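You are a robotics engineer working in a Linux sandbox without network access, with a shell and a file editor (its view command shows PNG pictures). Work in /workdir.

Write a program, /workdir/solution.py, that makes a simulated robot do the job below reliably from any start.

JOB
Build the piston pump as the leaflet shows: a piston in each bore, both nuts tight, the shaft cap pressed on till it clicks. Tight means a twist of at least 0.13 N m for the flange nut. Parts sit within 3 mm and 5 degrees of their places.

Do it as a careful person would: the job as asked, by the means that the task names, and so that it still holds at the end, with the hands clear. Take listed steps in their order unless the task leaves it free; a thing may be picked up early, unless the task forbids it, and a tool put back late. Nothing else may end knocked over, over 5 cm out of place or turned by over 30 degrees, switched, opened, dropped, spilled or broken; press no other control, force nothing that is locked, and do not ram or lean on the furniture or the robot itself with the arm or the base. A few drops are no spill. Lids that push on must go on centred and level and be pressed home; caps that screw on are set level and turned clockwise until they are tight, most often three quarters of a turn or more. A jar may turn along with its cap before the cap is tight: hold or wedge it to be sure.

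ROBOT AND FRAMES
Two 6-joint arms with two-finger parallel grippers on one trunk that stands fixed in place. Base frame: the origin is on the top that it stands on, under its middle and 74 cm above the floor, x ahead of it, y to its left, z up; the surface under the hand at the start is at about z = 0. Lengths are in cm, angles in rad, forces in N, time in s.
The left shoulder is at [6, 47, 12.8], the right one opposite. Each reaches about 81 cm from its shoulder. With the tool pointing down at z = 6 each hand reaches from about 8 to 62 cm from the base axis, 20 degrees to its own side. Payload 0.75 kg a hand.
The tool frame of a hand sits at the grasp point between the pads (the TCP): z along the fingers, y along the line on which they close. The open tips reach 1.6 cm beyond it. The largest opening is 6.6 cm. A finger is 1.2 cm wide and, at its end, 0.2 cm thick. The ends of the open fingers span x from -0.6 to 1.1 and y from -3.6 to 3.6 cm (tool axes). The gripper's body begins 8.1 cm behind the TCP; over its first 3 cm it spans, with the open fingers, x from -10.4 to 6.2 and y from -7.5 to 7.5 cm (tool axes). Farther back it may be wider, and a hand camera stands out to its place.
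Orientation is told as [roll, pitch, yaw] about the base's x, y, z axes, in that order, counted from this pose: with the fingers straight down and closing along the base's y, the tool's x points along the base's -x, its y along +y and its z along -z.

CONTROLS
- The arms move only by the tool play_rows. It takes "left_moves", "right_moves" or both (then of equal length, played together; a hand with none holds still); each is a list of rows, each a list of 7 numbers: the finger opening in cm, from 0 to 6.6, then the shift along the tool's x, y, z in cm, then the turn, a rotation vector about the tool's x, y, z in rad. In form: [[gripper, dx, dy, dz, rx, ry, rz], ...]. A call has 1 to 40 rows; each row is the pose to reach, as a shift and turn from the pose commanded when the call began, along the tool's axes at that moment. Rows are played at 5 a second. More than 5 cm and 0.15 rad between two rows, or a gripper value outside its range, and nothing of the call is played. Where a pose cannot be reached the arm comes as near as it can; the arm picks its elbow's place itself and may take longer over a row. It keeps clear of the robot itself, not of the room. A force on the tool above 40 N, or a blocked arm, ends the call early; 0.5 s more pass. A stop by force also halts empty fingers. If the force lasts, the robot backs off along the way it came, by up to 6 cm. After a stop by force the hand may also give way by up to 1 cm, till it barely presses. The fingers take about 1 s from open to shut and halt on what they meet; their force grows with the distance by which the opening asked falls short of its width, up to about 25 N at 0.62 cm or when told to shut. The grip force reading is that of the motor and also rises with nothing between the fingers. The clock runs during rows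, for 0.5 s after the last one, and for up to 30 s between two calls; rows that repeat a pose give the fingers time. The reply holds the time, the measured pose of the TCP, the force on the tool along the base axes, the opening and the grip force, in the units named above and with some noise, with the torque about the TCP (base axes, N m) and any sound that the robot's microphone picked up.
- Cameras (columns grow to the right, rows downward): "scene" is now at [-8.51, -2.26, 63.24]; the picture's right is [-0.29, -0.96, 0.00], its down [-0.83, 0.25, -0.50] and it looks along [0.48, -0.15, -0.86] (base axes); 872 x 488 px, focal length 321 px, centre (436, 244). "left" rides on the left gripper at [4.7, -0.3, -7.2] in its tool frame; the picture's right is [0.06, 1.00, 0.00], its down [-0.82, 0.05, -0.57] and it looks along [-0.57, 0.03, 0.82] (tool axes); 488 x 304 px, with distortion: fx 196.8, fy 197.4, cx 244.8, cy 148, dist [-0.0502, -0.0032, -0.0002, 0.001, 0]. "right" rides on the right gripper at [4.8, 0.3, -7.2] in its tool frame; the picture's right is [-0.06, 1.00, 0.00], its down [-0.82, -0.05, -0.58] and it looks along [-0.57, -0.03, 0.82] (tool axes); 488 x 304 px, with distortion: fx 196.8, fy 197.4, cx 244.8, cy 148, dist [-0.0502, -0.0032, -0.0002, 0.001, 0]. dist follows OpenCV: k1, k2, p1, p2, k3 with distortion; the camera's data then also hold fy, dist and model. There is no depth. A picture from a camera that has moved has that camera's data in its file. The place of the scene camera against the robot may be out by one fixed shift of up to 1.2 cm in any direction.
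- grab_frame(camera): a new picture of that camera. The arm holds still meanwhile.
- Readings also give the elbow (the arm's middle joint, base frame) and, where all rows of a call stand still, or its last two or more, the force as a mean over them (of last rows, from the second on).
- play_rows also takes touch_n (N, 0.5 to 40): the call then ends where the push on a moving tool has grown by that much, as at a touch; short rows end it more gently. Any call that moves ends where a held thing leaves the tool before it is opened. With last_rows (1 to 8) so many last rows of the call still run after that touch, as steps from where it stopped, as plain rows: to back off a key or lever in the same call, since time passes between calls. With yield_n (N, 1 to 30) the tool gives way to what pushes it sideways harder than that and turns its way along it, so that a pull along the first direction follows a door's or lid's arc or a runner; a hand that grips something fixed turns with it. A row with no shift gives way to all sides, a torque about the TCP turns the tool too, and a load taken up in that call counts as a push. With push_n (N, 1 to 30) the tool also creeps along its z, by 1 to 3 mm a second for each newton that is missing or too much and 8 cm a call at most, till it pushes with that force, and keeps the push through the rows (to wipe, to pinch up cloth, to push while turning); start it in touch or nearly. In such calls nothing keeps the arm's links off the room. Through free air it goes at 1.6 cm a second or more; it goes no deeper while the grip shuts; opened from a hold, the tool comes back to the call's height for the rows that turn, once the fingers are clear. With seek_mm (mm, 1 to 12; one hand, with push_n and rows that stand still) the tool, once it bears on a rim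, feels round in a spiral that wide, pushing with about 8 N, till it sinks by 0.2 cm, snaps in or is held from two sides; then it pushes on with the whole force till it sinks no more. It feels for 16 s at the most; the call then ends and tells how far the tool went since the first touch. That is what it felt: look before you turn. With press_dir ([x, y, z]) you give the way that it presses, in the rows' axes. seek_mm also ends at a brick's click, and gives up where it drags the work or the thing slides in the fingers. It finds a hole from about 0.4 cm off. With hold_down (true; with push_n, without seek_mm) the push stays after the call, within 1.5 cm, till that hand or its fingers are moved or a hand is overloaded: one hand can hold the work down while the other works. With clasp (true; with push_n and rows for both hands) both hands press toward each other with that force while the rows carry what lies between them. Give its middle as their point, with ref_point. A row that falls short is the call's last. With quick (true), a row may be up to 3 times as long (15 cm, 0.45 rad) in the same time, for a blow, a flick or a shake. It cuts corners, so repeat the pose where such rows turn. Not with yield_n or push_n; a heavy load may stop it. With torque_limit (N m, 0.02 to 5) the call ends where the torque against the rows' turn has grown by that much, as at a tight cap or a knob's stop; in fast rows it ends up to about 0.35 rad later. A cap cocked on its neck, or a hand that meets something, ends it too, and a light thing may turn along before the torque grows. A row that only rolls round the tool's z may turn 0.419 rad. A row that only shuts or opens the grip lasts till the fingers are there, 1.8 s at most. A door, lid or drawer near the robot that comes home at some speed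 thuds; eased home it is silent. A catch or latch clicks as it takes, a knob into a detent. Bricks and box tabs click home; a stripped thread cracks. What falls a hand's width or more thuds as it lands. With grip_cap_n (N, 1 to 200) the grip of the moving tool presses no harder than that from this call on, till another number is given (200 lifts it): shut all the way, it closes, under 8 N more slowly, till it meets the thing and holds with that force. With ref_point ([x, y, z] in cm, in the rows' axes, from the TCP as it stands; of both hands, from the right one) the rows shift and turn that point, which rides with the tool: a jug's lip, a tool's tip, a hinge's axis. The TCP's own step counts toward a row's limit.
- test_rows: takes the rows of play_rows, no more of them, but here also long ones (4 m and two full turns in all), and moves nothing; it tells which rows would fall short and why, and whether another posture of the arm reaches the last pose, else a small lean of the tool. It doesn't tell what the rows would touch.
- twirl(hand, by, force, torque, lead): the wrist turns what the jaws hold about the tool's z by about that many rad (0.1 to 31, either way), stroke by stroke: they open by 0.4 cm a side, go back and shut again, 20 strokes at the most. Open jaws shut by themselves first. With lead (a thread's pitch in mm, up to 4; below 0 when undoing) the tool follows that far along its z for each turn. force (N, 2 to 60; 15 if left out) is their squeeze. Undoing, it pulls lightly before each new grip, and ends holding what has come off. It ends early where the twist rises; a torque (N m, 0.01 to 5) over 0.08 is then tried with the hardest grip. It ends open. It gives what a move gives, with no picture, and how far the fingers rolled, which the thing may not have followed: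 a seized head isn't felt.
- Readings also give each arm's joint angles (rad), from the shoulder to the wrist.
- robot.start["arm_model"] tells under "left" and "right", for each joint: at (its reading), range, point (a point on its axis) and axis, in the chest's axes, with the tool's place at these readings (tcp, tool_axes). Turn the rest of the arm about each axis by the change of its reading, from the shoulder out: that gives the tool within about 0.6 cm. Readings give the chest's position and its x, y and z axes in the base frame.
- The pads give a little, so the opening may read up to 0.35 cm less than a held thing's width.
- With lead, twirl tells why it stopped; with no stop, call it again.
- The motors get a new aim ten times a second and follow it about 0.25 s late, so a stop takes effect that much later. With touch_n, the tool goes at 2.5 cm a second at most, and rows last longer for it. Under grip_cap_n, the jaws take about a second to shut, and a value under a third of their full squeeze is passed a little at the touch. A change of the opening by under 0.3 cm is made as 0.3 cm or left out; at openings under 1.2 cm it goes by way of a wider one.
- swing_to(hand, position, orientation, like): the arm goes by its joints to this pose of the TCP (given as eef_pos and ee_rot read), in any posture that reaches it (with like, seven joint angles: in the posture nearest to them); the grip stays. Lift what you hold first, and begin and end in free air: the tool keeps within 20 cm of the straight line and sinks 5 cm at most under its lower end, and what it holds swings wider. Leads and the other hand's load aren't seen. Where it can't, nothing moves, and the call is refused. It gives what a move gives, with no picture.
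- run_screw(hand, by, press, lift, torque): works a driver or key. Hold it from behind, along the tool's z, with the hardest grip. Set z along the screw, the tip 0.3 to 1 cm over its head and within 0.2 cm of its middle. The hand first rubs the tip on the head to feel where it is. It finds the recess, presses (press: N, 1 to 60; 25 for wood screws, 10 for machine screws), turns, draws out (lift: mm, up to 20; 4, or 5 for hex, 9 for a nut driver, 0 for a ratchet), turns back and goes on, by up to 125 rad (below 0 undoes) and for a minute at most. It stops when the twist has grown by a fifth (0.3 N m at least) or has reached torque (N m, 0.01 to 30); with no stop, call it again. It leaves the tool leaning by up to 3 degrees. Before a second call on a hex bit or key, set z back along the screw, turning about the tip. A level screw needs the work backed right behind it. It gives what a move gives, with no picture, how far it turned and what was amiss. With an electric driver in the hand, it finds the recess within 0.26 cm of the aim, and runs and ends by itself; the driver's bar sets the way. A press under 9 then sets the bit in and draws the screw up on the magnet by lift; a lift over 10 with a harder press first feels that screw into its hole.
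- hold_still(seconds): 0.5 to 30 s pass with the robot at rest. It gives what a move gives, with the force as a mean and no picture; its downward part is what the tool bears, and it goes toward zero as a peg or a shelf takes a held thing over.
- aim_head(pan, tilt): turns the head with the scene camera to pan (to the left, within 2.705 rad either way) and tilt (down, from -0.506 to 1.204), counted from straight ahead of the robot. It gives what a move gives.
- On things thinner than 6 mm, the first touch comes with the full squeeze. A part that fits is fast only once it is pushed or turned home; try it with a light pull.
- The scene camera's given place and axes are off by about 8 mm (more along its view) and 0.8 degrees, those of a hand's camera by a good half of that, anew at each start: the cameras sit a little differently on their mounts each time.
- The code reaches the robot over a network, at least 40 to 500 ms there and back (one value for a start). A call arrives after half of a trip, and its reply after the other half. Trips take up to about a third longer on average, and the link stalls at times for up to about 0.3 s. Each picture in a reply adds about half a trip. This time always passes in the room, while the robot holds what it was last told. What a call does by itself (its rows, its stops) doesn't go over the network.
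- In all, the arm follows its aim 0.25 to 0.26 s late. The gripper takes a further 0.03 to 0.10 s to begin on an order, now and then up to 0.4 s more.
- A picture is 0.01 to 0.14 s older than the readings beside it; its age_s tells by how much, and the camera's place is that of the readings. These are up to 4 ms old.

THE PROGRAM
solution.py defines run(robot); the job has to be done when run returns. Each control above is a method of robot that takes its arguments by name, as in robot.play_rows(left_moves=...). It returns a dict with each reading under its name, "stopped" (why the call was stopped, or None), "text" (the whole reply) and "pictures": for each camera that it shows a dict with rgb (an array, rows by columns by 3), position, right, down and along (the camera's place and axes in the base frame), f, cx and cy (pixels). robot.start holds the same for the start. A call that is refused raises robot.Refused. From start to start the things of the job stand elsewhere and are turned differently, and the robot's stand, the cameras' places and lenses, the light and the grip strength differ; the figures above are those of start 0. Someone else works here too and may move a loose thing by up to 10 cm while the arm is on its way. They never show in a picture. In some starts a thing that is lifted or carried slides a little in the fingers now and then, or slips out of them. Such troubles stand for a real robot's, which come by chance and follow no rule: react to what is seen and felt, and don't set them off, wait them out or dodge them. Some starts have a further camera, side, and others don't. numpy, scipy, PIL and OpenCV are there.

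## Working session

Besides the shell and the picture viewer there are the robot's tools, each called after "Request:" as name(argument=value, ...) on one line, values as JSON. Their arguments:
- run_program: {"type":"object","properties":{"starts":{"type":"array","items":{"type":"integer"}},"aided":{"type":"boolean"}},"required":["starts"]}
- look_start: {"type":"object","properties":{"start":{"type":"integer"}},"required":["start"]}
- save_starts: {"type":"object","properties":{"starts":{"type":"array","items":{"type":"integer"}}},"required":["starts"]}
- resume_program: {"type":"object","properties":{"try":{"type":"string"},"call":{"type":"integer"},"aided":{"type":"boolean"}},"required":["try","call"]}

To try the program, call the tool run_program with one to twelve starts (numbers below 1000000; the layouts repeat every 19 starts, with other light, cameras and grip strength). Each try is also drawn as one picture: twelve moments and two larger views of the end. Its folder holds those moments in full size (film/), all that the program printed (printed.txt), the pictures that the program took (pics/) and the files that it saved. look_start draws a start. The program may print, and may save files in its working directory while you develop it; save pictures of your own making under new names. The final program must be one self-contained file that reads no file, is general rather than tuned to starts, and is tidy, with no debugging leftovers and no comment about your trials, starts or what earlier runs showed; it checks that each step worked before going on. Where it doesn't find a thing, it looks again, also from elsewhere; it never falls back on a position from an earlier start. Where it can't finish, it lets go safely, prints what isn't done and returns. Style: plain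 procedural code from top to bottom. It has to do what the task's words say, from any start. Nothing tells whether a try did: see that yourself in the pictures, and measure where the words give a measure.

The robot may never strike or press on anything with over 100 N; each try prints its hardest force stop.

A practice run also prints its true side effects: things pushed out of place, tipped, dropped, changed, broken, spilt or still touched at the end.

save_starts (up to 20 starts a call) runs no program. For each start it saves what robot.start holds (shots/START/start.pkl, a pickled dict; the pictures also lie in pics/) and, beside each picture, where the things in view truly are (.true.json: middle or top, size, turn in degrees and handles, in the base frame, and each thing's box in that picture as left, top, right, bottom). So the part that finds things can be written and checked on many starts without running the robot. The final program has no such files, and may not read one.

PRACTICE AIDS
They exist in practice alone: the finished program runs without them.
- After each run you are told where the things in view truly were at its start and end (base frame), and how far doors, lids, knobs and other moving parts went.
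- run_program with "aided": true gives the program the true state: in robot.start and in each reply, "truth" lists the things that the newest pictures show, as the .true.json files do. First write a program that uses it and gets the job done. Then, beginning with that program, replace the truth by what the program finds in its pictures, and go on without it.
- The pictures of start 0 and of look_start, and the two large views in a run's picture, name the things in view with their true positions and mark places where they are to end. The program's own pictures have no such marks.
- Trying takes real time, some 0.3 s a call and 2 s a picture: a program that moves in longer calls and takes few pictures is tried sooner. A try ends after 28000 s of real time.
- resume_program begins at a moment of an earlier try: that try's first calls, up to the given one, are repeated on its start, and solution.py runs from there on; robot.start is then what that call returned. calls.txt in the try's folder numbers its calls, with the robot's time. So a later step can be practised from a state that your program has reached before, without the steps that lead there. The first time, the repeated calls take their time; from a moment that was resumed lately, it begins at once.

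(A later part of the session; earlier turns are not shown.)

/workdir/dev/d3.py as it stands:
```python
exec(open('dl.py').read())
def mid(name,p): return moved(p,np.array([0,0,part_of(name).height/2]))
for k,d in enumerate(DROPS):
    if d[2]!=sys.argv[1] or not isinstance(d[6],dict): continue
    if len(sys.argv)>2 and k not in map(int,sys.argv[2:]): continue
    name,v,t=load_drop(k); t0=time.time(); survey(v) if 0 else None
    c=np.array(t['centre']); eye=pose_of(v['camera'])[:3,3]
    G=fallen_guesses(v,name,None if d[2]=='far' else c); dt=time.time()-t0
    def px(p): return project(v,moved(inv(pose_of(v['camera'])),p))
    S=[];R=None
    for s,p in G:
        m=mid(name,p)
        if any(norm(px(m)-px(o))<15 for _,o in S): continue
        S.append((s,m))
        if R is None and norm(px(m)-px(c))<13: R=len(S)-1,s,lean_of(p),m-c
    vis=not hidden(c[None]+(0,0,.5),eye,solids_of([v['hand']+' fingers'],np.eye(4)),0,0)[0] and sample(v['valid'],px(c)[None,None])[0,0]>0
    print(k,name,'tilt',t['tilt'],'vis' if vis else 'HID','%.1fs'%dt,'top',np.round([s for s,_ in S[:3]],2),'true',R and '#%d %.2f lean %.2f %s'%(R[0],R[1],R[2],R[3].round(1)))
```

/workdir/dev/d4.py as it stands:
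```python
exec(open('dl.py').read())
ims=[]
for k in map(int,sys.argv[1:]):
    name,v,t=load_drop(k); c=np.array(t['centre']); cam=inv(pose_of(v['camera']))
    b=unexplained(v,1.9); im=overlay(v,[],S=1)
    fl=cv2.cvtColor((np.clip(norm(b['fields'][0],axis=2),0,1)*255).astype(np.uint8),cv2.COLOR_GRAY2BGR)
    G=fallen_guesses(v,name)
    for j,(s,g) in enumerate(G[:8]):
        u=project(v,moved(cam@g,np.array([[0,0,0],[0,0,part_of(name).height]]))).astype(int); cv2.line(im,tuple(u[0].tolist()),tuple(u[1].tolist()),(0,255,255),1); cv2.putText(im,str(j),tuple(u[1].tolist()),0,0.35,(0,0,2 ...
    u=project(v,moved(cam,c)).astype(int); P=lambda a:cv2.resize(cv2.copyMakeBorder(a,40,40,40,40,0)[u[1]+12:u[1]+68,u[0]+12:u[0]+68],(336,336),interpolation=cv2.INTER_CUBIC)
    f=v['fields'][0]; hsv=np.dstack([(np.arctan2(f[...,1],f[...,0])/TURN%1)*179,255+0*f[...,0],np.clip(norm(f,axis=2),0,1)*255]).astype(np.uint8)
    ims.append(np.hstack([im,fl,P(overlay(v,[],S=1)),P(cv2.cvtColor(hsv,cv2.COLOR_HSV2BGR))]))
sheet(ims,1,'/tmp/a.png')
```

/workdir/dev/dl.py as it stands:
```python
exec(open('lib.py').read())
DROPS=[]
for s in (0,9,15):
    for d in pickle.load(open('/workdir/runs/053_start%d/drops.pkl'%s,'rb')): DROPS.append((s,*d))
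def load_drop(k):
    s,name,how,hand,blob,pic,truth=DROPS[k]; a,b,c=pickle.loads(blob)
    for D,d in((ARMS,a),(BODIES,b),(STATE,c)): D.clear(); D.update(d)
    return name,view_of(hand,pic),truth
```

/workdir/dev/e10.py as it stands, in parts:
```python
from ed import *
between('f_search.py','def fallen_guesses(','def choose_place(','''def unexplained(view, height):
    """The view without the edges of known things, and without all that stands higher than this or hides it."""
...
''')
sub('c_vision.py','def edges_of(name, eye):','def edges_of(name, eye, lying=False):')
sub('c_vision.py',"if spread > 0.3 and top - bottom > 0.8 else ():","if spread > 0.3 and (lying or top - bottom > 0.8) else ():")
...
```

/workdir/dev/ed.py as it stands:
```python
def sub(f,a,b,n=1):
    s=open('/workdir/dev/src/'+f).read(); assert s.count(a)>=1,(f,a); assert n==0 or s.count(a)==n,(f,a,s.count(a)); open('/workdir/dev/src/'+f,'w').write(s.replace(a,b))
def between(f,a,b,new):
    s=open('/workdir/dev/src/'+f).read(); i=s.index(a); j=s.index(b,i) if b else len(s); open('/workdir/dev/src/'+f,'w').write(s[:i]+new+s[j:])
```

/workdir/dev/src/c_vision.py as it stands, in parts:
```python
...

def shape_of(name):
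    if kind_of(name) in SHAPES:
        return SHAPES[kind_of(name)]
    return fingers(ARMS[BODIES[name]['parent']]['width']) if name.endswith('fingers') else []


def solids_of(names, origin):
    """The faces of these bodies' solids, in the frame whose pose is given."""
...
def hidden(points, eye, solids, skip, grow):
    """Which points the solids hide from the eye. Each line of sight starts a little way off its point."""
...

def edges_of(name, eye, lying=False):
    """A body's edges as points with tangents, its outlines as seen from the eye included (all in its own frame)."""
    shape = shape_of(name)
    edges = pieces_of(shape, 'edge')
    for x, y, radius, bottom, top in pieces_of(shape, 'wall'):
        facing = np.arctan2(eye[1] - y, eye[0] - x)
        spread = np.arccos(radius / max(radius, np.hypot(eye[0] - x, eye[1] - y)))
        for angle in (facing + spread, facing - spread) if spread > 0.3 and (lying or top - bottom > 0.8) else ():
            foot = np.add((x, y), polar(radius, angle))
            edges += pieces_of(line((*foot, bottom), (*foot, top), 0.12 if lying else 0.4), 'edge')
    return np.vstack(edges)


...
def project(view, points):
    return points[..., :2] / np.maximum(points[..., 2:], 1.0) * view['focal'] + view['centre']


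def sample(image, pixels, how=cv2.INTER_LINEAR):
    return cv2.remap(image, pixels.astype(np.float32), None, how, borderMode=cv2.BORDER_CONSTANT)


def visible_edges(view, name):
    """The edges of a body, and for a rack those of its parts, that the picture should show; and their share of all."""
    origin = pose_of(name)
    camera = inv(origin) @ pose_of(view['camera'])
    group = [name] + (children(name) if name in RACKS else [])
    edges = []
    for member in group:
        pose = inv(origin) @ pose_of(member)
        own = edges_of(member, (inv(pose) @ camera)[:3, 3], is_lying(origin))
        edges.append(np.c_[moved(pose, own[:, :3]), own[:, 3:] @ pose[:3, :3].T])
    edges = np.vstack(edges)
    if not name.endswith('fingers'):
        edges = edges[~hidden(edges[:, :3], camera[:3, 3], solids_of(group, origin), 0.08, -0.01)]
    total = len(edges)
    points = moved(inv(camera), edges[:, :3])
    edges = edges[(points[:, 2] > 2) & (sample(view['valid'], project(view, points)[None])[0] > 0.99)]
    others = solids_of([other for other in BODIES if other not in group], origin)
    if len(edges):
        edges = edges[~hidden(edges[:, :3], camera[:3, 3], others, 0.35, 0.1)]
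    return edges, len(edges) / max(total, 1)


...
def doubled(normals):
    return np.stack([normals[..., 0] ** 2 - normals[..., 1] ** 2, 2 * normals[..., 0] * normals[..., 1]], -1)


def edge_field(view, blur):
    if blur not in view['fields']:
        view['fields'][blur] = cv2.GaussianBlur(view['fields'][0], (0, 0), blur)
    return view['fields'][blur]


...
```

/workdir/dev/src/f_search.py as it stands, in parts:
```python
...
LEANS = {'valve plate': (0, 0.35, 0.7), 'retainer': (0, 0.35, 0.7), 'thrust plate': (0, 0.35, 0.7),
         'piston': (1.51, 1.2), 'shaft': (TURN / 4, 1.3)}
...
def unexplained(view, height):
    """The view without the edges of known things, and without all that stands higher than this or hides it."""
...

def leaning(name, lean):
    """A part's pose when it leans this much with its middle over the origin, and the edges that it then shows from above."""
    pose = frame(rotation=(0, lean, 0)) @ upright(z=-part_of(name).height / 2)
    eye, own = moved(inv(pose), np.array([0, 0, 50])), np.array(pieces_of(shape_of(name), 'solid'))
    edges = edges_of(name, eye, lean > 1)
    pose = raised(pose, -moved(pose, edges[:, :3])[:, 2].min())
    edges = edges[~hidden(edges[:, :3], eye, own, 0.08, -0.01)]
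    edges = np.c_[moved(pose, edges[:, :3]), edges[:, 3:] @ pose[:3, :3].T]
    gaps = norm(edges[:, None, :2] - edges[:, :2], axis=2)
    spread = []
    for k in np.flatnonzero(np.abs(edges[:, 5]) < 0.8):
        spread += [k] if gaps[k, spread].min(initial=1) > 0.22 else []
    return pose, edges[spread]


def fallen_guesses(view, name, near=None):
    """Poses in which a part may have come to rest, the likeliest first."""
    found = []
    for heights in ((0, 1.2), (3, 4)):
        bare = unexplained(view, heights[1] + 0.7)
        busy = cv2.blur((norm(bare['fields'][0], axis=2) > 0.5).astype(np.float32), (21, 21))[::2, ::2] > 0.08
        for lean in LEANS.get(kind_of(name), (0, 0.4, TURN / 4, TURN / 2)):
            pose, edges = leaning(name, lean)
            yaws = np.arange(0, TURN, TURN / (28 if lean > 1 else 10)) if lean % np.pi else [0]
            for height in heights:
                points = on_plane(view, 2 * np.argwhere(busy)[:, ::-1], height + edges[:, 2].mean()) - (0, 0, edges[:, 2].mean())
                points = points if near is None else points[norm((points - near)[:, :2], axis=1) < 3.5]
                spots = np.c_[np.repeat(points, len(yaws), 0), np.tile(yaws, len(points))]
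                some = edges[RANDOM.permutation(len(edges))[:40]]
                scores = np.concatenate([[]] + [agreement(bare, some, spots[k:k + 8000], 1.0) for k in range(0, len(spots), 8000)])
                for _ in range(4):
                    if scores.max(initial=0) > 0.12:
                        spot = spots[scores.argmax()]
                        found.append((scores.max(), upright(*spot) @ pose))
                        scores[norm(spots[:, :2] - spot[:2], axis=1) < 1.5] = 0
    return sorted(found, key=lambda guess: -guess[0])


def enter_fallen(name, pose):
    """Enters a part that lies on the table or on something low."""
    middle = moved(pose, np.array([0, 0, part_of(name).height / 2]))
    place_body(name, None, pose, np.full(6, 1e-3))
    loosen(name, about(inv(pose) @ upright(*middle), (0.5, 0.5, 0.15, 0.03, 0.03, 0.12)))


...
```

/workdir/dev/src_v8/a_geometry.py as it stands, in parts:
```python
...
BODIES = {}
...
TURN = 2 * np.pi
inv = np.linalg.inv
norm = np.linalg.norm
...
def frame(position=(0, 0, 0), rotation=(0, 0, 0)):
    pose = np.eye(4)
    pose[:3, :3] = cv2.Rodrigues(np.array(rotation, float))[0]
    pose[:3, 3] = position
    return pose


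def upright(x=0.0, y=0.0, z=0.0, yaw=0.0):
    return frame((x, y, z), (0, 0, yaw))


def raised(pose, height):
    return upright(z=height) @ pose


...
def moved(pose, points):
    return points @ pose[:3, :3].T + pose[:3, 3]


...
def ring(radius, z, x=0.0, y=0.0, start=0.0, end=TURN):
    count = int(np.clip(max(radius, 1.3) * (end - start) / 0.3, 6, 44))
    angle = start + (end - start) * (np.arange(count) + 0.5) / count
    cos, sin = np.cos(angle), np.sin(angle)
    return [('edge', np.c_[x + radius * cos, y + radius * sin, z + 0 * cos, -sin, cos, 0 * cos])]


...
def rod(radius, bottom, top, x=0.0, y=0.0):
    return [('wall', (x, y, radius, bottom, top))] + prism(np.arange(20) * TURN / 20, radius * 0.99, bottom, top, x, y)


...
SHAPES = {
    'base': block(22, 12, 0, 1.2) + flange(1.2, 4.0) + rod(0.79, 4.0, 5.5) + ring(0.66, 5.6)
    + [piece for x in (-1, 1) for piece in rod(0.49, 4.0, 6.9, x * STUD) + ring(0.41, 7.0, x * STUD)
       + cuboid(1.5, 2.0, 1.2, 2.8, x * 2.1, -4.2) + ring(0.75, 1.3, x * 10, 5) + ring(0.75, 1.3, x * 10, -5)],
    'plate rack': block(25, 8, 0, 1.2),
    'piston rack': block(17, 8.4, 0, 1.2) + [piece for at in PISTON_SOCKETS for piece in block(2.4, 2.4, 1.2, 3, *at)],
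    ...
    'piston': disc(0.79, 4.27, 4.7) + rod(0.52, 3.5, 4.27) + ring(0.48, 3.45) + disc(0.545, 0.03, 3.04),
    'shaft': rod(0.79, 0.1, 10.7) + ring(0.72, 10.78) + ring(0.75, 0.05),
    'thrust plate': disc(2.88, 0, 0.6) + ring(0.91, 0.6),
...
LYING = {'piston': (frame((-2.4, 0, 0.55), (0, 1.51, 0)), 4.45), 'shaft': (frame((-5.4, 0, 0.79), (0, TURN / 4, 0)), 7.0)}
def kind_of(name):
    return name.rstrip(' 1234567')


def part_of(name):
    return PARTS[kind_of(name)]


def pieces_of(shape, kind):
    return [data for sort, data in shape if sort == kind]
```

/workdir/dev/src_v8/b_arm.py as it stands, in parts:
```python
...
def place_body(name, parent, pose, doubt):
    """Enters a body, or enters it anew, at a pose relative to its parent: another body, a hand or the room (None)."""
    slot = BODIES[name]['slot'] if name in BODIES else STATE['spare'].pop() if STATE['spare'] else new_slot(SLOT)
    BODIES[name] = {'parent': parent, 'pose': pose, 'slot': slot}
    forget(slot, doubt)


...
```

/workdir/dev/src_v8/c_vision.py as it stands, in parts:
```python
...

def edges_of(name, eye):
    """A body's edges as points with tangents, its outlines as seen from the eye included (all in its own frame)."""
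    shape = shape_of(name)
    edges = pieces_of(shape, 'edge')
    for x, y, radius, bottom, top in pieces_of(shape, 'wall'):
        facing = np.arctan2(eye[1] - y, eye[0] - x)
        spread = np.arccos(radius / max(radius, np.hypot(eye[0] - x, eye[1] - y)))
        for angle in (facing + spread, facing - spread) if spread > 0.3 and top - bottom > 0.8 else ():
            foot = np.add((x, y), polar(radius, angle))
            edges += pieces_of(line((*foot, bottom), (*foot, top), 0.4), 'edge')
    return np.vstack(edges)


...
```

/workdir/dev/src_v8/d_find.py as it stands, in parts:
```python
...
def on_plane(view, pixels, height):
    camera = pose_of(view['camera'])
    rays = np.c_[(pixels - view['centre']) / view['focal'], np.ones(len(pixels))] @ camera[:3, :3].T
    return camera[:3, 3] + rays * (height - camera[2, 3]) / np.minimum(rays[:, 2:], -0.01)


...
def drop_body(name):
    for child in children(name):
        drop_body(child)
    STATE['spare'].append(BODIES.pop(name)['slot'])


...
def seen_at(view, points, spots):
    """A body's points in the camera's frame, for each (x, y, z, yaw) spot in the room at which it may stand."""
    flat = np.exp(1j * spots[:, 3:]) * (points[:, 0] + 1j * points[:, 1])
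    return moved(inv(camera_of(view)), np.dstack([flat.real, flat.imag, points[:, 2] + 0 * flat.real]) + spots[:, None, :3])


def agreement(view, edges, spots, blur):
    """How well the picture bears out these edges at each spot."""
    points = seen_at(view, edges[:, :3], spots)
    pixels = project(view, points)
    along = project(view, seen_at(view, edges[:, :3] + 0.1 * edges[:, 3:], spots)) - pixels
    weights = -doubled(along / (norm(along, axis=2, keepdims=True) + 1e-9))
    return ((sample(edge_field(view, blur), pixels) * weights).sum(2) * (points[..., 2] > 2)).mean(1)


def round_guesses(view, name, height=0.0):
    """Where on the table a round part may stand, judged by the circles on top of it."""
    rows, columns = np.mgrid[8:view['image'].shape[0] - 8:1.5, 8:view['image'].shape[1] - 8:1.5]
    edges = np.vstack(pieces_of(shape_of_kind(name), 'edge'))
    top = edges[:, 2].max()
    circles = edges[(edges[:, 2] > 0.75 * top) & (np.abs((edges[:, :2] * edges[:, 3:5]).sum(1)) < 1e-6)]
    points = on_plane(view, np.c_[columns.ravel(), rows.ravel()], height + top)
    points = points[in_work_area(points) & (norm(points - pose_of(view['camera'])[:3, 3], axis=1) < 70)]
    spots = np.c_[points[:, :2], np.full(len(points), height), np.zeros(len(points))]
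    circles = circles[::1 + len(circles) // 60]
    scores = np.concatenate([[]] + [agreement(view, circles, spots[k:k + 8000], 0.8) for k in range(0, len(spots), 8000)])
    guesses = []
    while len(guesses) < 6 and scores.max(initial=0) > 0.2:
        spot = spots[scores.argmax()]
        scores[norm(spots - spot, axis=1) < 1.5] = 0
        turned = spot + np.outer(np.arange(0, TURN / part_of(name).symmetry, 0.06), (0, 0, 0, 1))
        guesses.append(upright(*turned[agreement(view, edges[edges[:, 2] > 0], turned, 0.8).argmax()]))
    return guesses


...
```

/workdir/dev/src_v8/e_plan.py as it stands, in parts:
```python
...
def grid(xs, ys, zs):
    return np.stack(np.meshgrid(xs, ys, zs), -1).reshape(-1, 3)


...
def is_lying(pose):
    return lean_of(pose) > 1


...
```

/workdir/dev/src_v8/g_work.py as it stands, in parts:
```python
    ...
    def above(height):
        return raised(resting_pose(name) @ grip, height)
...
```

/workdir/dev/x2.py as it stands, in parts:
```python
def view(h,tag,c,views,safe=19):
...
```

View /tmp/a.png

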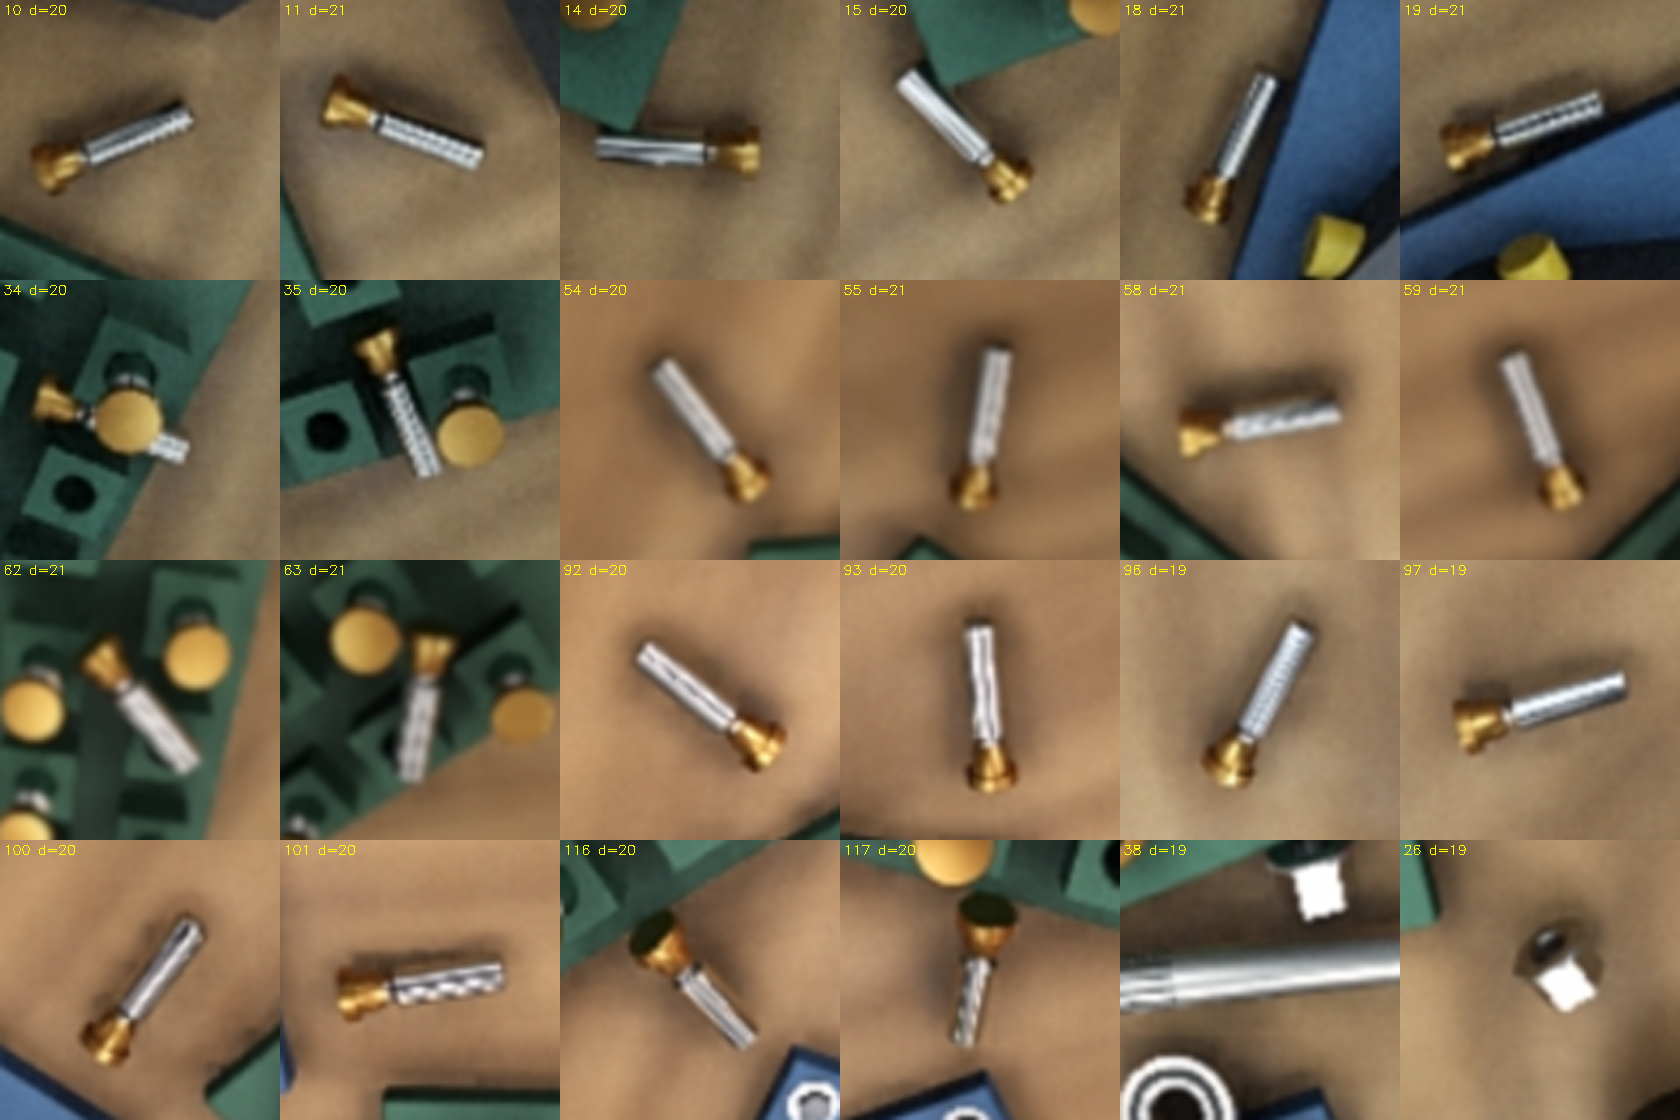

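```bash
cd /workdir/dev; cat > e11.py <<'E'
from ed import *
sub('a_geometry.py',"""    'shaft': rod(0.79, 0.1, 10.7)""","""    # The flanks of a lying piston mirror the table, so that it looks slimmer than it is.
    'lying piston': rod(0.39, 0.03, 3.1) + ring(0.39, 0.03) + rod(0.5, 3.5, 4.27) + rod(0.76, 4.27, 4.7) + ring(0.76, 4.7),
    'shaft': rod(0.79, 0.1, 10.7)""")
sub('c_vision.py',"""def shape_of(name):
    if kind_of(name) in SHAPES:
        return SHAPES[kind_of(name)]
""","""def shape_of(name):
    if kind_of(name) == 'piston' and not BODIES[name]['parent'] and is_lying(BODIES[name]['pose']):
        return SHAPES['lying piston']
    if kind_of(name) in SHAPES:
        return SHAPES[kind_of(name)]
""")
sub('c_vision.py',"def edges_of(name, eye, lying=False):","def edges_of(name, eye):")
sub('c_vision.py',"""    shape = shape_of(name)
    edges = pieces_of(shape, 'edge')""","""    shape, lying = shape_of(name), name in BODIES and not BODIES[name]['parent'] and is_lying(BODIES[name]['pose'])
    edges = pieces_of(shape, 'edge')""")
sub('c_vision.py',", is_lying(origin))",")")
between('f_search.py','def leaning(','def enter_fallen(','''def leaning(name, lean):
    """A part's pose when it leans this much with its middle over the origin, and the edges that it then shows from above."""
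    pose = frame(rotation=(0, lean, 0)) @ upright(z=-part_of(name).height / 2)
    place_body(name, None, pose, np.zeros(6))
    eye = moved(inv(pose), np.array([0, 0, 50]))
    edges, own = edges_of(name, eye), solids_of([name], pose)
    drop_body(name)
    pose = raised(pose, -moved(pose, edges[:, :3])[:, 2].min())
    edges = edges[~hidden(edges[:, :3], eye, own, 0.08, -0.01)]
    edges = np.c_[moved(pose, edges[:, :3]), edges[:, 3:] @ pose[:3, :3].T]
    edges = edges[np.abs(edges[:, 5]) < 0.8]
    gaps, spread = norm(edges[:, None, :2] - edges[:, :2], axis=2), [0]
    while len(spread) < 45 and gaps[spread].min(0).max() > 0.2:
        spread.append(gaps[spread].min(0).argmax())
    return pose, edges[spread]


def fallen_guesses(view, name, near=None):
    """Poses in which a part may have come to rest, the likeliest first."""
    found = []
    for heights in ((0, 1.2), (3.4,)):
        bare = unexplained(view, heights[-1] + 0.7)
        busy = cv2.blur((norm(bare['fields'][0], axis=2) > 0.7).astype(np.float32), (19, 19))[::2, ::2] > 0.12
        for lean in LEANS.get(kind_of(name), (0, 0.4, TURN / 4, TURN / 2)):
            pose, edges = leaning(name, lean)
            yaws = np.arange(0, TURN, TURN / (28 if lean > 1 else 10)) if lean % np.pi else [0]
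            for height in heights:
                points = on_plane(view, 2 * np.argwhere(busy)[:, ::-1], height + edges[:, 2].mean()) - (0, 0, edges[:, 2].mean())
                points = points if near is None else points[norm((points - near)[:, :2], axis=1) < 3.5]
                spots = np.c_[np.repeat(points, len(yaws), 0), np.tile(yaws, len(points))]
                scores = agreement(bare, edges, spots, 1.0)
                for _ in range(4):
                    if scores.max(initial=0) > 0.12:
                        spot = spots[scores.argmax()]
                        found.append((scores.max() - 0.02 * height - 0.05 * abs(np.sin(2 * lean)), upright(*spot) @ pose))
                        scores[norm(spots[:, :2] - spot[:2], axis=1) < 1.5] = 0
    return sorted(found, key=lambda guess: -guess[0])


''')
between('d_find.py','def agreement(','def round_guesses(','''def agreement(view, edges, spots, blur):
    """How well the picture bears out these edges at each spot."""
    scores = [[]]
    for first in range(0, len(spots), 4000):
        points, ahead = (seen_at(view, edges[:, :3] + step * edges[:, 3:], spots[first:first + 4000]) for step in (0, 0.1))
        pixels = project(view, points)
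        along = project(view, ahead) - pixels
        weights = -doubled(along / (norm(along, axis=2, keepdims=True) + 1e-9))
        scores.append(((sample(edge_field(view, blur), pixels) * weights).sum(2) * (points[..., 2] > 2)).mean(1))
    return np.concatenate(scores)


''')
sub('d_find.py',"scores = np.concatenate([[]] + [agreement(view, circles, spots[k:k + 8000], 0.8) for k in range(0, len(spots), 8000)])","scores = agreement(view, circles, spots, 0.8)")
E
PYTHONPATH=. python3 e11.py; sed -i 's/survey(v) if 0 else None/survey(v)/' d3.py; python3 d3.py far
```

```text
0 valve plate tilt 0 vis 2.3s top [0.5  0.43 0.39] true #4 0.35 lean 0.35 [-0.6  0.1 -0.2]
1 valve plate tilt 0 vis 2.9s top [0.52 0.49 0.47] true #4 0.45 lean 0.35 [-0.5  0.  -0.2]
4 collar tilt 0 vis 1.7s top [0.72 0.46 0.38] true #0 0.72 lean 0.00 [-0.5  0.2 -1.2]
5 collar tilt 0 vis 1.9s top [0.83 0.35 0.32] true #0 0.83 lean 0.00 [-0.5  0.2 -1.2]
8 piston 1 tilt 87 vis 3.1s top [0.63 0.59 0.59] true #3 0.53 lean 1.51 [-0.8 -0.2 -0.1]
9 piston 1 tilt 87 vis 2.1s top [0.49 0.45 0.42] true #0 0.49 lean 1.51 [-0.8 -0.2 -0.1]
12 piston 4 tilt 87 vis 5.3s top [0.59 0.59 0.58] true None
13 piston 4 tilt 87 vis 5.8s top [0.57 0.56 0.54] true None
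16 piston 6 tilt 87 vis 5.0s top [0.61 0.6  0.59] true None
17 piston 6 tilt 87 HID 4.6s top [0.62 0.57 0.56] true None
20 bearing tilt 0 vis 2.0s top [0.78 0.6  0.37] true #1 0.60 lean 3.14 [-0.3  0.4 -1.2]
21 bearing tilt 0 vis 1.8s top [0.62 0.4  0.33] true #0 0.62 lean 3.14 [-0.6  0.2 -1.2]
24 nut 1 tilt 102 vis 2.2s top [0.6  0.5  0.41] true #2 0.41 lean 1.57 [-0.6 -0.3  0.1]
25 nut 1 tilt 102 HID 2.4s top [0.63 0.48 0.42] true None
32 piston 2 tilt 86 vis 3.3s top [0.62 0.61 0.59] true None
33 piston 2 tilt 86 vis 2.4s top [0.59 0.54 0.51] true None
36 shaft tilt 90 vis 3.4s top [0.59 0.32] true #0 0.59 lean 1.57 [-0.7 -0.5 -0.1]
37 shaft tilt 90 vis 3.7s top [0.6  0.49 0.45] true #0 0.60 lean 1.57 [-0.7 -0.7 -0.1]
40 housing tilt 0 vis 4.0s top [0.36 0.27 0.25] true #0 0.36 lean 0.00 [-0.1 -0.1  0. ]
41 housing tilt 0 vis 4.3s top [0.36 0.22 0.21] true #0 0.36 lean 0.00 [-0.5 -0.3  0. ]
44 barrel tilt 0 vis 2.3s top [0.54 0.28 0.24] true #0 0.54 lean 3.14 [-0.2 -0.7  0. ]
45 barrel tilt 0 vis 2.5s top [0.47 0.3  0.27] true #0 0.47 lean 3.14 [ 0.2 -0.5  0. ]
48 collar tilt 0 vis 2.2s top [0.56 0.41 0.38] true #0 0.56 lean 3.14 [-0.1  0.3 -1.2]
49 collar tilt 0 vis 1.4s top [0.63 0.41 0.37] true #0 0.63 lean 0.00 [-0.2  0.3 -1.2]
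52 piston 1 tilt 87 vis 1.6s top [0.51 0.47 0.42] true #0 0.51 lean 1.51 [ 0.1 -0.  -0.1]
53 piston 1 tilt 87 vis 1.8s top [0.55 0.46 0.43] true #0 0.55 lean 1.51 [ 0.2  0.1 -0.1]
56 piston 4 tilt 87 vis 3.1s top [0.57 0.52 0.52] true #2 0.52 lean 1.51 [-0.1 -1.  -0.1]
57 piston 4 tilt 87 vis 3.2s top [0.53 0.51 0.49] true #3 0.48 lean 1.51 [ 0.1 -1.1 -0.1]
60 piston 6 tilt 87 vis 1.6s top [0.51 0.44 0.44] true None
61 piston 6 tilt 87 vis 1.9s top [0.56 0.43 0.42] true #5 0.36 lean 1.51 [ 0.1 -0.1  0.4]
78 valve plate tilt 0 vis 1.8s top [0.76 0.48 0.45] true #0 0.76 lean 0.35 [ 0.6 -0.5 -1.4]
79 valve plate tilt 0 vis 1.9s top [0.8  0.52 0.51] true #0 0.80 lean 0.35 [ 0.2 -0.5 -1.4]
82 barrel tilt 0 vis 2.1s top [0.57 0.31 0.29] true #0 0.57 lean 3.14 [-0.  -0.6  0. ]
83 barrel tilt 0 vis 2.0s top [0.6  0.28 0.27] true #0 0.60 lean 3.14 [ 0.  -0.3  0. ]
86 collar tilt 29 vis 1.9s top [0.57 0.44 0.38] true #0 0.57 lean 3.14 [-0.3 -0.3 -0.6]
87 collar tilt 29 vis 1.7s top [0.46 0.38 0.35] true #0 0.46 lean 0.00 [ 0.  -0.1 -0.6]
90 piston 1 tilt 87 vis 2.1s top [0.54 0.45 0.45] true #0 0.54 lean 1.51 [-0.   0.1 -0.1]
91 piston 1 tilt 87 vis 2.7s top [0.58 0.48 0.46] true #0 0.58 lean 1.51 [ 0.2  0.  -0.1]
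94 piston 4 tilt 87 vis 3.7s top [0.58 0.57 0.49] true #0 0.58 lean 1.51 [-0.2 -0.1 -0.1]
95 piston 4 tilt 87 HID 3.5s top [0.45 0.42 0.4 ] true None
98 piston 6 tilt 87 vis 3.6s top [0.52 0.5  0.46] true None
99 piston 6 tilt 87 vis 3.0s top [0.53 0.45 0.43] true #0 0.53 lean 1.51 [-0.3 -0.1 -0.1]
102 bearing tilt 0 vis 1.8s top [0.84 0.45 0.44] true #0 0.84 lean 3.14 [-0.2 -0.1 -0. ]
103 bearing tilt 0 vis 1.7s top [0.89 0.49 0.44] true #0 0.89 lean 3.14 [-0. -0. -0.]
106 nut 1 tilt 0 vis 1.7s top [0.63 0.61 0.48] true #0 0.63 lean 3.14 [-0.1 -0.3 -0. ]
107 nut 1 tilt 0 vis 1.8s top [0.73 0.69 0.64] true #2 0.64 lean 3.14 [ 0.1 -0.3 -0. ]
110 nut 2 tilt 0 vis 1.2s top [0.82 0.56 0.51] true #1 0.56 lean 3.14 [ 0.4  0.4 -1.2]
111 nut 2 tilt 0 vis 1.8s top [0.87 0.74 0.67] true #1 0.74 lean 3.14 [-0.  -0.1 -1.2]
114 piston 2 tilt 71 vis 3.3s top [0.6  0.57 0.55] true None
115 piston 2 tilt 71 vis 3.3s top [0.59 0.56 0.52] true #2 0.52 lean 1.51 [-0.2 -0.5 -0.6]
118 shaft tilt 0 vis 3.0s top [0.52 0.5  0.46] true #1 0.50 lean 1.57 [ 4.3  2.1 -5.9]
119 shaft tilt 0 vis 3.8s top [0.48 0.42 0.38] true None
122 housing tilt 12 vis 3.2s top [0.3  0.25 0.21] true #0 0.30 lean 0.00 [ 1.3 -0.3 -0.7]
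123 housing tilt 12 vis 3.6s top [0.29 0.28 0.23] true #0 0.29 lean 0.00 [ 1.2 -0.2 -0.7]
```

```bash
cd /workdir/dev; sed -i 's/name,v,t=load_drop(k); c=/name,v,t=load_drop(k); survey(v); c=/' d4.py; python3 d4.py 12 16 56
```

```text
(no output)
```

View /tmp/a.png

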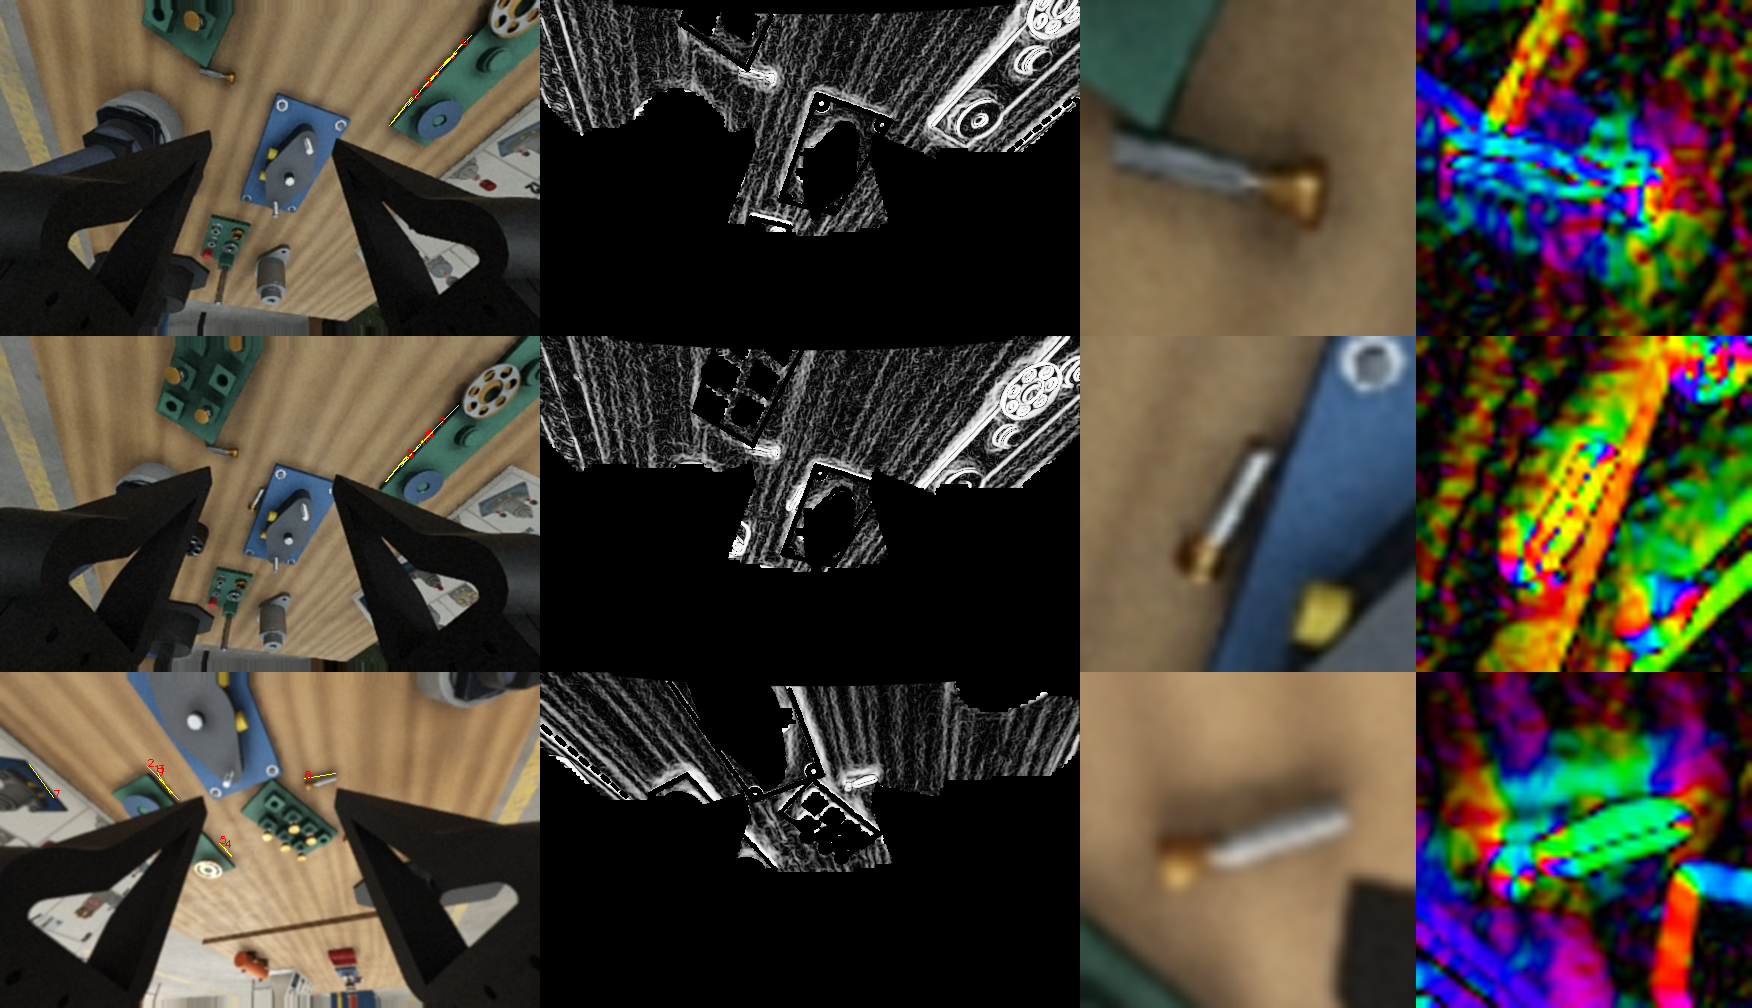

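```bash
cd /workdir/dev; cat > e12.py <<'E'
from ed import *
sub('f_search.py',"""        spread.append(gaps[spread].min(0).argmax())
    return pose, edges[spread]
""","""        spread.append(gaps[spread].min(0).argmax())
    # Past the ends of a long part, edges that run on along it count against it.
    past = grid(np.array([-1.5, -0.7, 0.7, 1.5]), (-0.4, 0, 0.4), (0.5,)) if kind_of(name) in LYING else np.zeros((0, 3))
    past[:, 0] += np.sign(past[:, 0]) * edges[:, 0].max()
    return pose, np.vstack([edges[spread], np.c_[past, np.tile((0, 1, 0), (len(past), 1))]])
""")
E
PYTHONPATH=. python3 e12.py; python3 d3.py far 8 9 12 13 16 32 33 36 37 52 53 56 57 60 61 90 91 94 98 99 114 115
```

```text
8 piston 1 tilt 87 vis 6.2s top [0.49 0.48 0.44] true None
9 piston 1 tilt 87 vis 3.8s top [0.35 0.34 0.31] true #1 0.34 lean 1.51 [-0.8 -0.2 -0.1]
12 piston 4 tilt 87 vis 9.9s top [0.45 0.42 0.41] true #3 0.39 lean 1.51 [-0.8 -0.3 -0.1]
13 piston 4 tilt 87 vis 10.9s top [0.42 0.39 0.37] true #1 0.39 lean 1.51 [-0.8 -0.6 -0.1]
16 piston 6 tilt 87 vis 10.3s top [0.46 0.43 0.43] true None
32 piston 2 tilt 86 vis 7.2s top [0.49 0.47 0.43] true None
33 piston 2 tilt 86 vis 5.6s top [0.43 0.39 0.37] true None
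36 shaft tilt 90 vis 7.6s top [0.54 0.27 0.22] true #0 0.54 lean 1.57 [-0.7 -0.4 -0.1]
37 shaft tilt 90 vis 7.1s top [0.53 0.43 0.33] true #0 0.53 lean 1.57 [-0.5 -0.9 -0.1]
52 piston 1 tilt 87 vis 2.9s top [0.41 0.35 0.3 ] true #0 0.41 lean 1.51 [ 0.1 -0.  -0.1]
53 piston 1 tilt 87 vis 3.7s top [0.4  0.32 0.3 ] true #0 0.40 lean 1.51 [ 0.2  0.1 -0.1]
56 piston 4 tilt 87 vis 6.4s top [0.43 0.42 0.41] true #0 0.43 lean 1.51 [-0.1 -1.  -0.1]
57 piston 4 tilt 87 vis 6.1s top [0.44 0.35 0.35] true #0 0.44 lean 1.51 [ 0.3 -1.2 -0.1]
60 piston 6 tilt 87 vis 3.0s top [0.37 0.35 0.3 ] true None
61 piston 6 tilt 87 vis 3.5s top [0.44 0.33 0.3 ] true #4 0.26 lean 1.51 [ 0.1 -0.1  0.4]
90 piston 1 tilt 87 vis 3.5s top [0.45 0.34 0.34] true #0 0.45 lean 1.51 [0.1 0.2 1.1]
91 piston 1 tilt 87 vis 4.4s top [0.47 0.39 0.35] true #0 0.47 lean 1.51 [ 0.2  0.  -0.1]
94 piston 4 tilt 87 vis 6.2s top [0.46 0.43 0.35] true #1 0.43 lean 1.51 [ 0.  -0.1 -0.1]
98 piston 6 tilt 87 vis 5.9s top [0.4  0.4  0.35] true #4 0.31 lean 1.51 [ 0.1 -0.1 -0.1]
99 piston 6 tilt 87 vis 5.5s top [0.44 0.34 0.34] true #0 0.44 lean 1.51 [-0.2 -0.1 -0.1]
114 piston 2 tilt 71 vis 6.6s top [0.48 0.45 0.43] true None
115 piston 2 tilt 71 vis 6.1s top [0.45 0.43 0.4 ] true #3 0.40 lean 1.51 [-0.2 -0.5 -0.6]
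```

```bash
cd /workdir/dev; cat > e13.py <<'E'
from ed import *
sub('f_search.py',"""    # Past the ends of a long part, edges that run on along it count against it.
    past = grid(np.array([-1.5, -0.7, 0.7, 1.5]), (-0.4, 0, 0.4), (0.5,)) if kind_of(name) in LYING else np.zeros((0, 3))
    past[:, 0] += np.sign(past[:, 0]) * edges[:, 0].max()
    return pose, np.vstack([edges[spread], np.c_[past, np.tile((0, 1, 0), (len(past), 1))]])
""","""    return pose, edges[spread]


def piston_colours(view, pose, spots):
    \"\"\"From 0 to 1: how clearly the picture shows a white streak that ends in a brass head at each spot.\"\"\"
    marks = moved(pose, np.vstack([grid((0,), (0, -1, 1), (0.4, 1.2, 2.0, 2.8)), (0, 0, 3.8), (0, 0, 4.4)]))
    image = cv2.GaussianBlur(view['image'], (0, 0), 1.0)
    colours = np.concatenate([sample(image, project(view, seen_at(view, marks, some))) for some in np.array_split(spots, 1 + len(spots) // 9000)])
    white = colours[:, :12].min(2).reshape(-1, 3, 4)
    streak = np.clip((white[:, 0] - white[:, 1:].max(1)) / 45, -1, 1).mean(1)
    brass = (colours[:, 12:, 0] - colours[:, 12:, 2]) / (colours[:, 12:, 0] + colours[:, 12:, 2] + 20)
    return np.clip(streak, 0, 1) * np.clip(brass.mean(1) / 0.42, 0, 1) ** 2
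""")
sub('f_search.py',"""                scores = agreement(bare, edges, spots, 1.0)
""","""                likeness = piston_colours(view, pose, spots) if kind_of(name) == 'piston' and len(spots) else np.ones(len(spots))
                spots, likeness = spots[likeness > 0.2], likeness[likeness > 0.2]
                scores = agreement(bare, edges, spots, 1.0) * np.sqrt(likeness)
""")
E
PYTHONPATH=. python3 e13.py; python3 d3.py far 8 9 12 13 16 32 33 52 53 56 57 60 61 90 91 94 98 99 114 115
```

```text
8 piston 1 tilt 87 vis 2.3s top [0.43 0.1 ] true #0 0.43 lean 1.51 [-0.8 -0.2 -0.1]
9 piston 1 tilt 87 vis 1.7s top [0.35] true #0 0.35 lean 1.51 [-0.7 -0.5 -0.1]
12 piston 4 tilt 87 vis 2.9s top [0.31 0.19 0.18] true #0 0.31 lean 1.51 [-0.8 -0.3 -0.1]
13 piston 4 tilt 87 vis 3.2s top [0.4  0.19 0.18] true #0 0.40 lean 1.51 [-0.8 -0.4 -0.1]
16 piston 6 tilt 87 vis 2.9s top [0.36 0.25 0.19] true #0 0.36 lean 1.51 [-0.7 -0.2 -0.1]
32 piston 2 tilt 86 vis 2.1s top [0.46 0.34 0.22] true None
33 piston 2 tilt 86 vis 1.8s top [0.43 0.26 0.22] true None
52 piston 1 tilt 87 vis 1.1s top [0.47] true #0 0.47 lean 1.51 [ 0.1 -0.  -0.1]
53 piston 1 tilt 87 vis 1.3s top [0.5  0.18 0.18] true #0 0.50 lean 1.51 [ 0.  -0.1 -0.1]
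56 piston 4 tilt 87 vis 1.4s top [0.47 0.11 0.09] true #0 0.47 lean 1.51 [ 0.1 -0.  -0.1]
57 piston 4 tilt 87 vis 1.5s top [0.42 0.09] true #0 0.42 lean 1.51 [ 0.  -0.1 -0.1]
60 piston 6 tilt 87 vis 0.9s top [0.49 0.24 0.2 ] true #2 0.20 lean 1.51 [-0.   0.   0.4]
61 piston 6 tilt 87 vis 1.1s top [0.49 0.33 0.19] true #1 0.33 lean 1.51 [ 0.1 -0.1  0.4]
90 piston 1 tilt 87 vis 1.3s top [0.5] true #0 0.50 lean 1.51 [ 0.1 -0.2 -0.1]
91 piston 1 tilt 87 vis 1.4s top [0.56 0.2  0.2 ] true #0 0.56 lean 1.51 [ 0.1  0.2 -0.1]
94 piston 4 tilt 87 vis 1.7s top [0.51 0.19 0.17] true #0 0.51 lean 1.51 [-0.2 -0.1 -0.1]
98 piston 6 tilt 87 vis 1.7s top [0.41 0.2  0.19] true #3 0.18 lean 1.20 [-0.2  0.   0.5]
99 piston 6 tilt 87 vis 1.7s top [0.46 0.34 0.2 ] true #0 0.46 lean 1.51 [ 0.2 -0.2 -0.1]
114 piston 2 tilt 71 vis 1.8s top [0.38 0.35 0.34] true #2 0.34 lean 1.51 [-0.  -0.8 -0.6]
115 piston 2 tilt 71 vis 1.7s top [0.44 0.42 0.36] true #0 0.44 lean 1.51 [-0.2 -0.5 -0.6]
```

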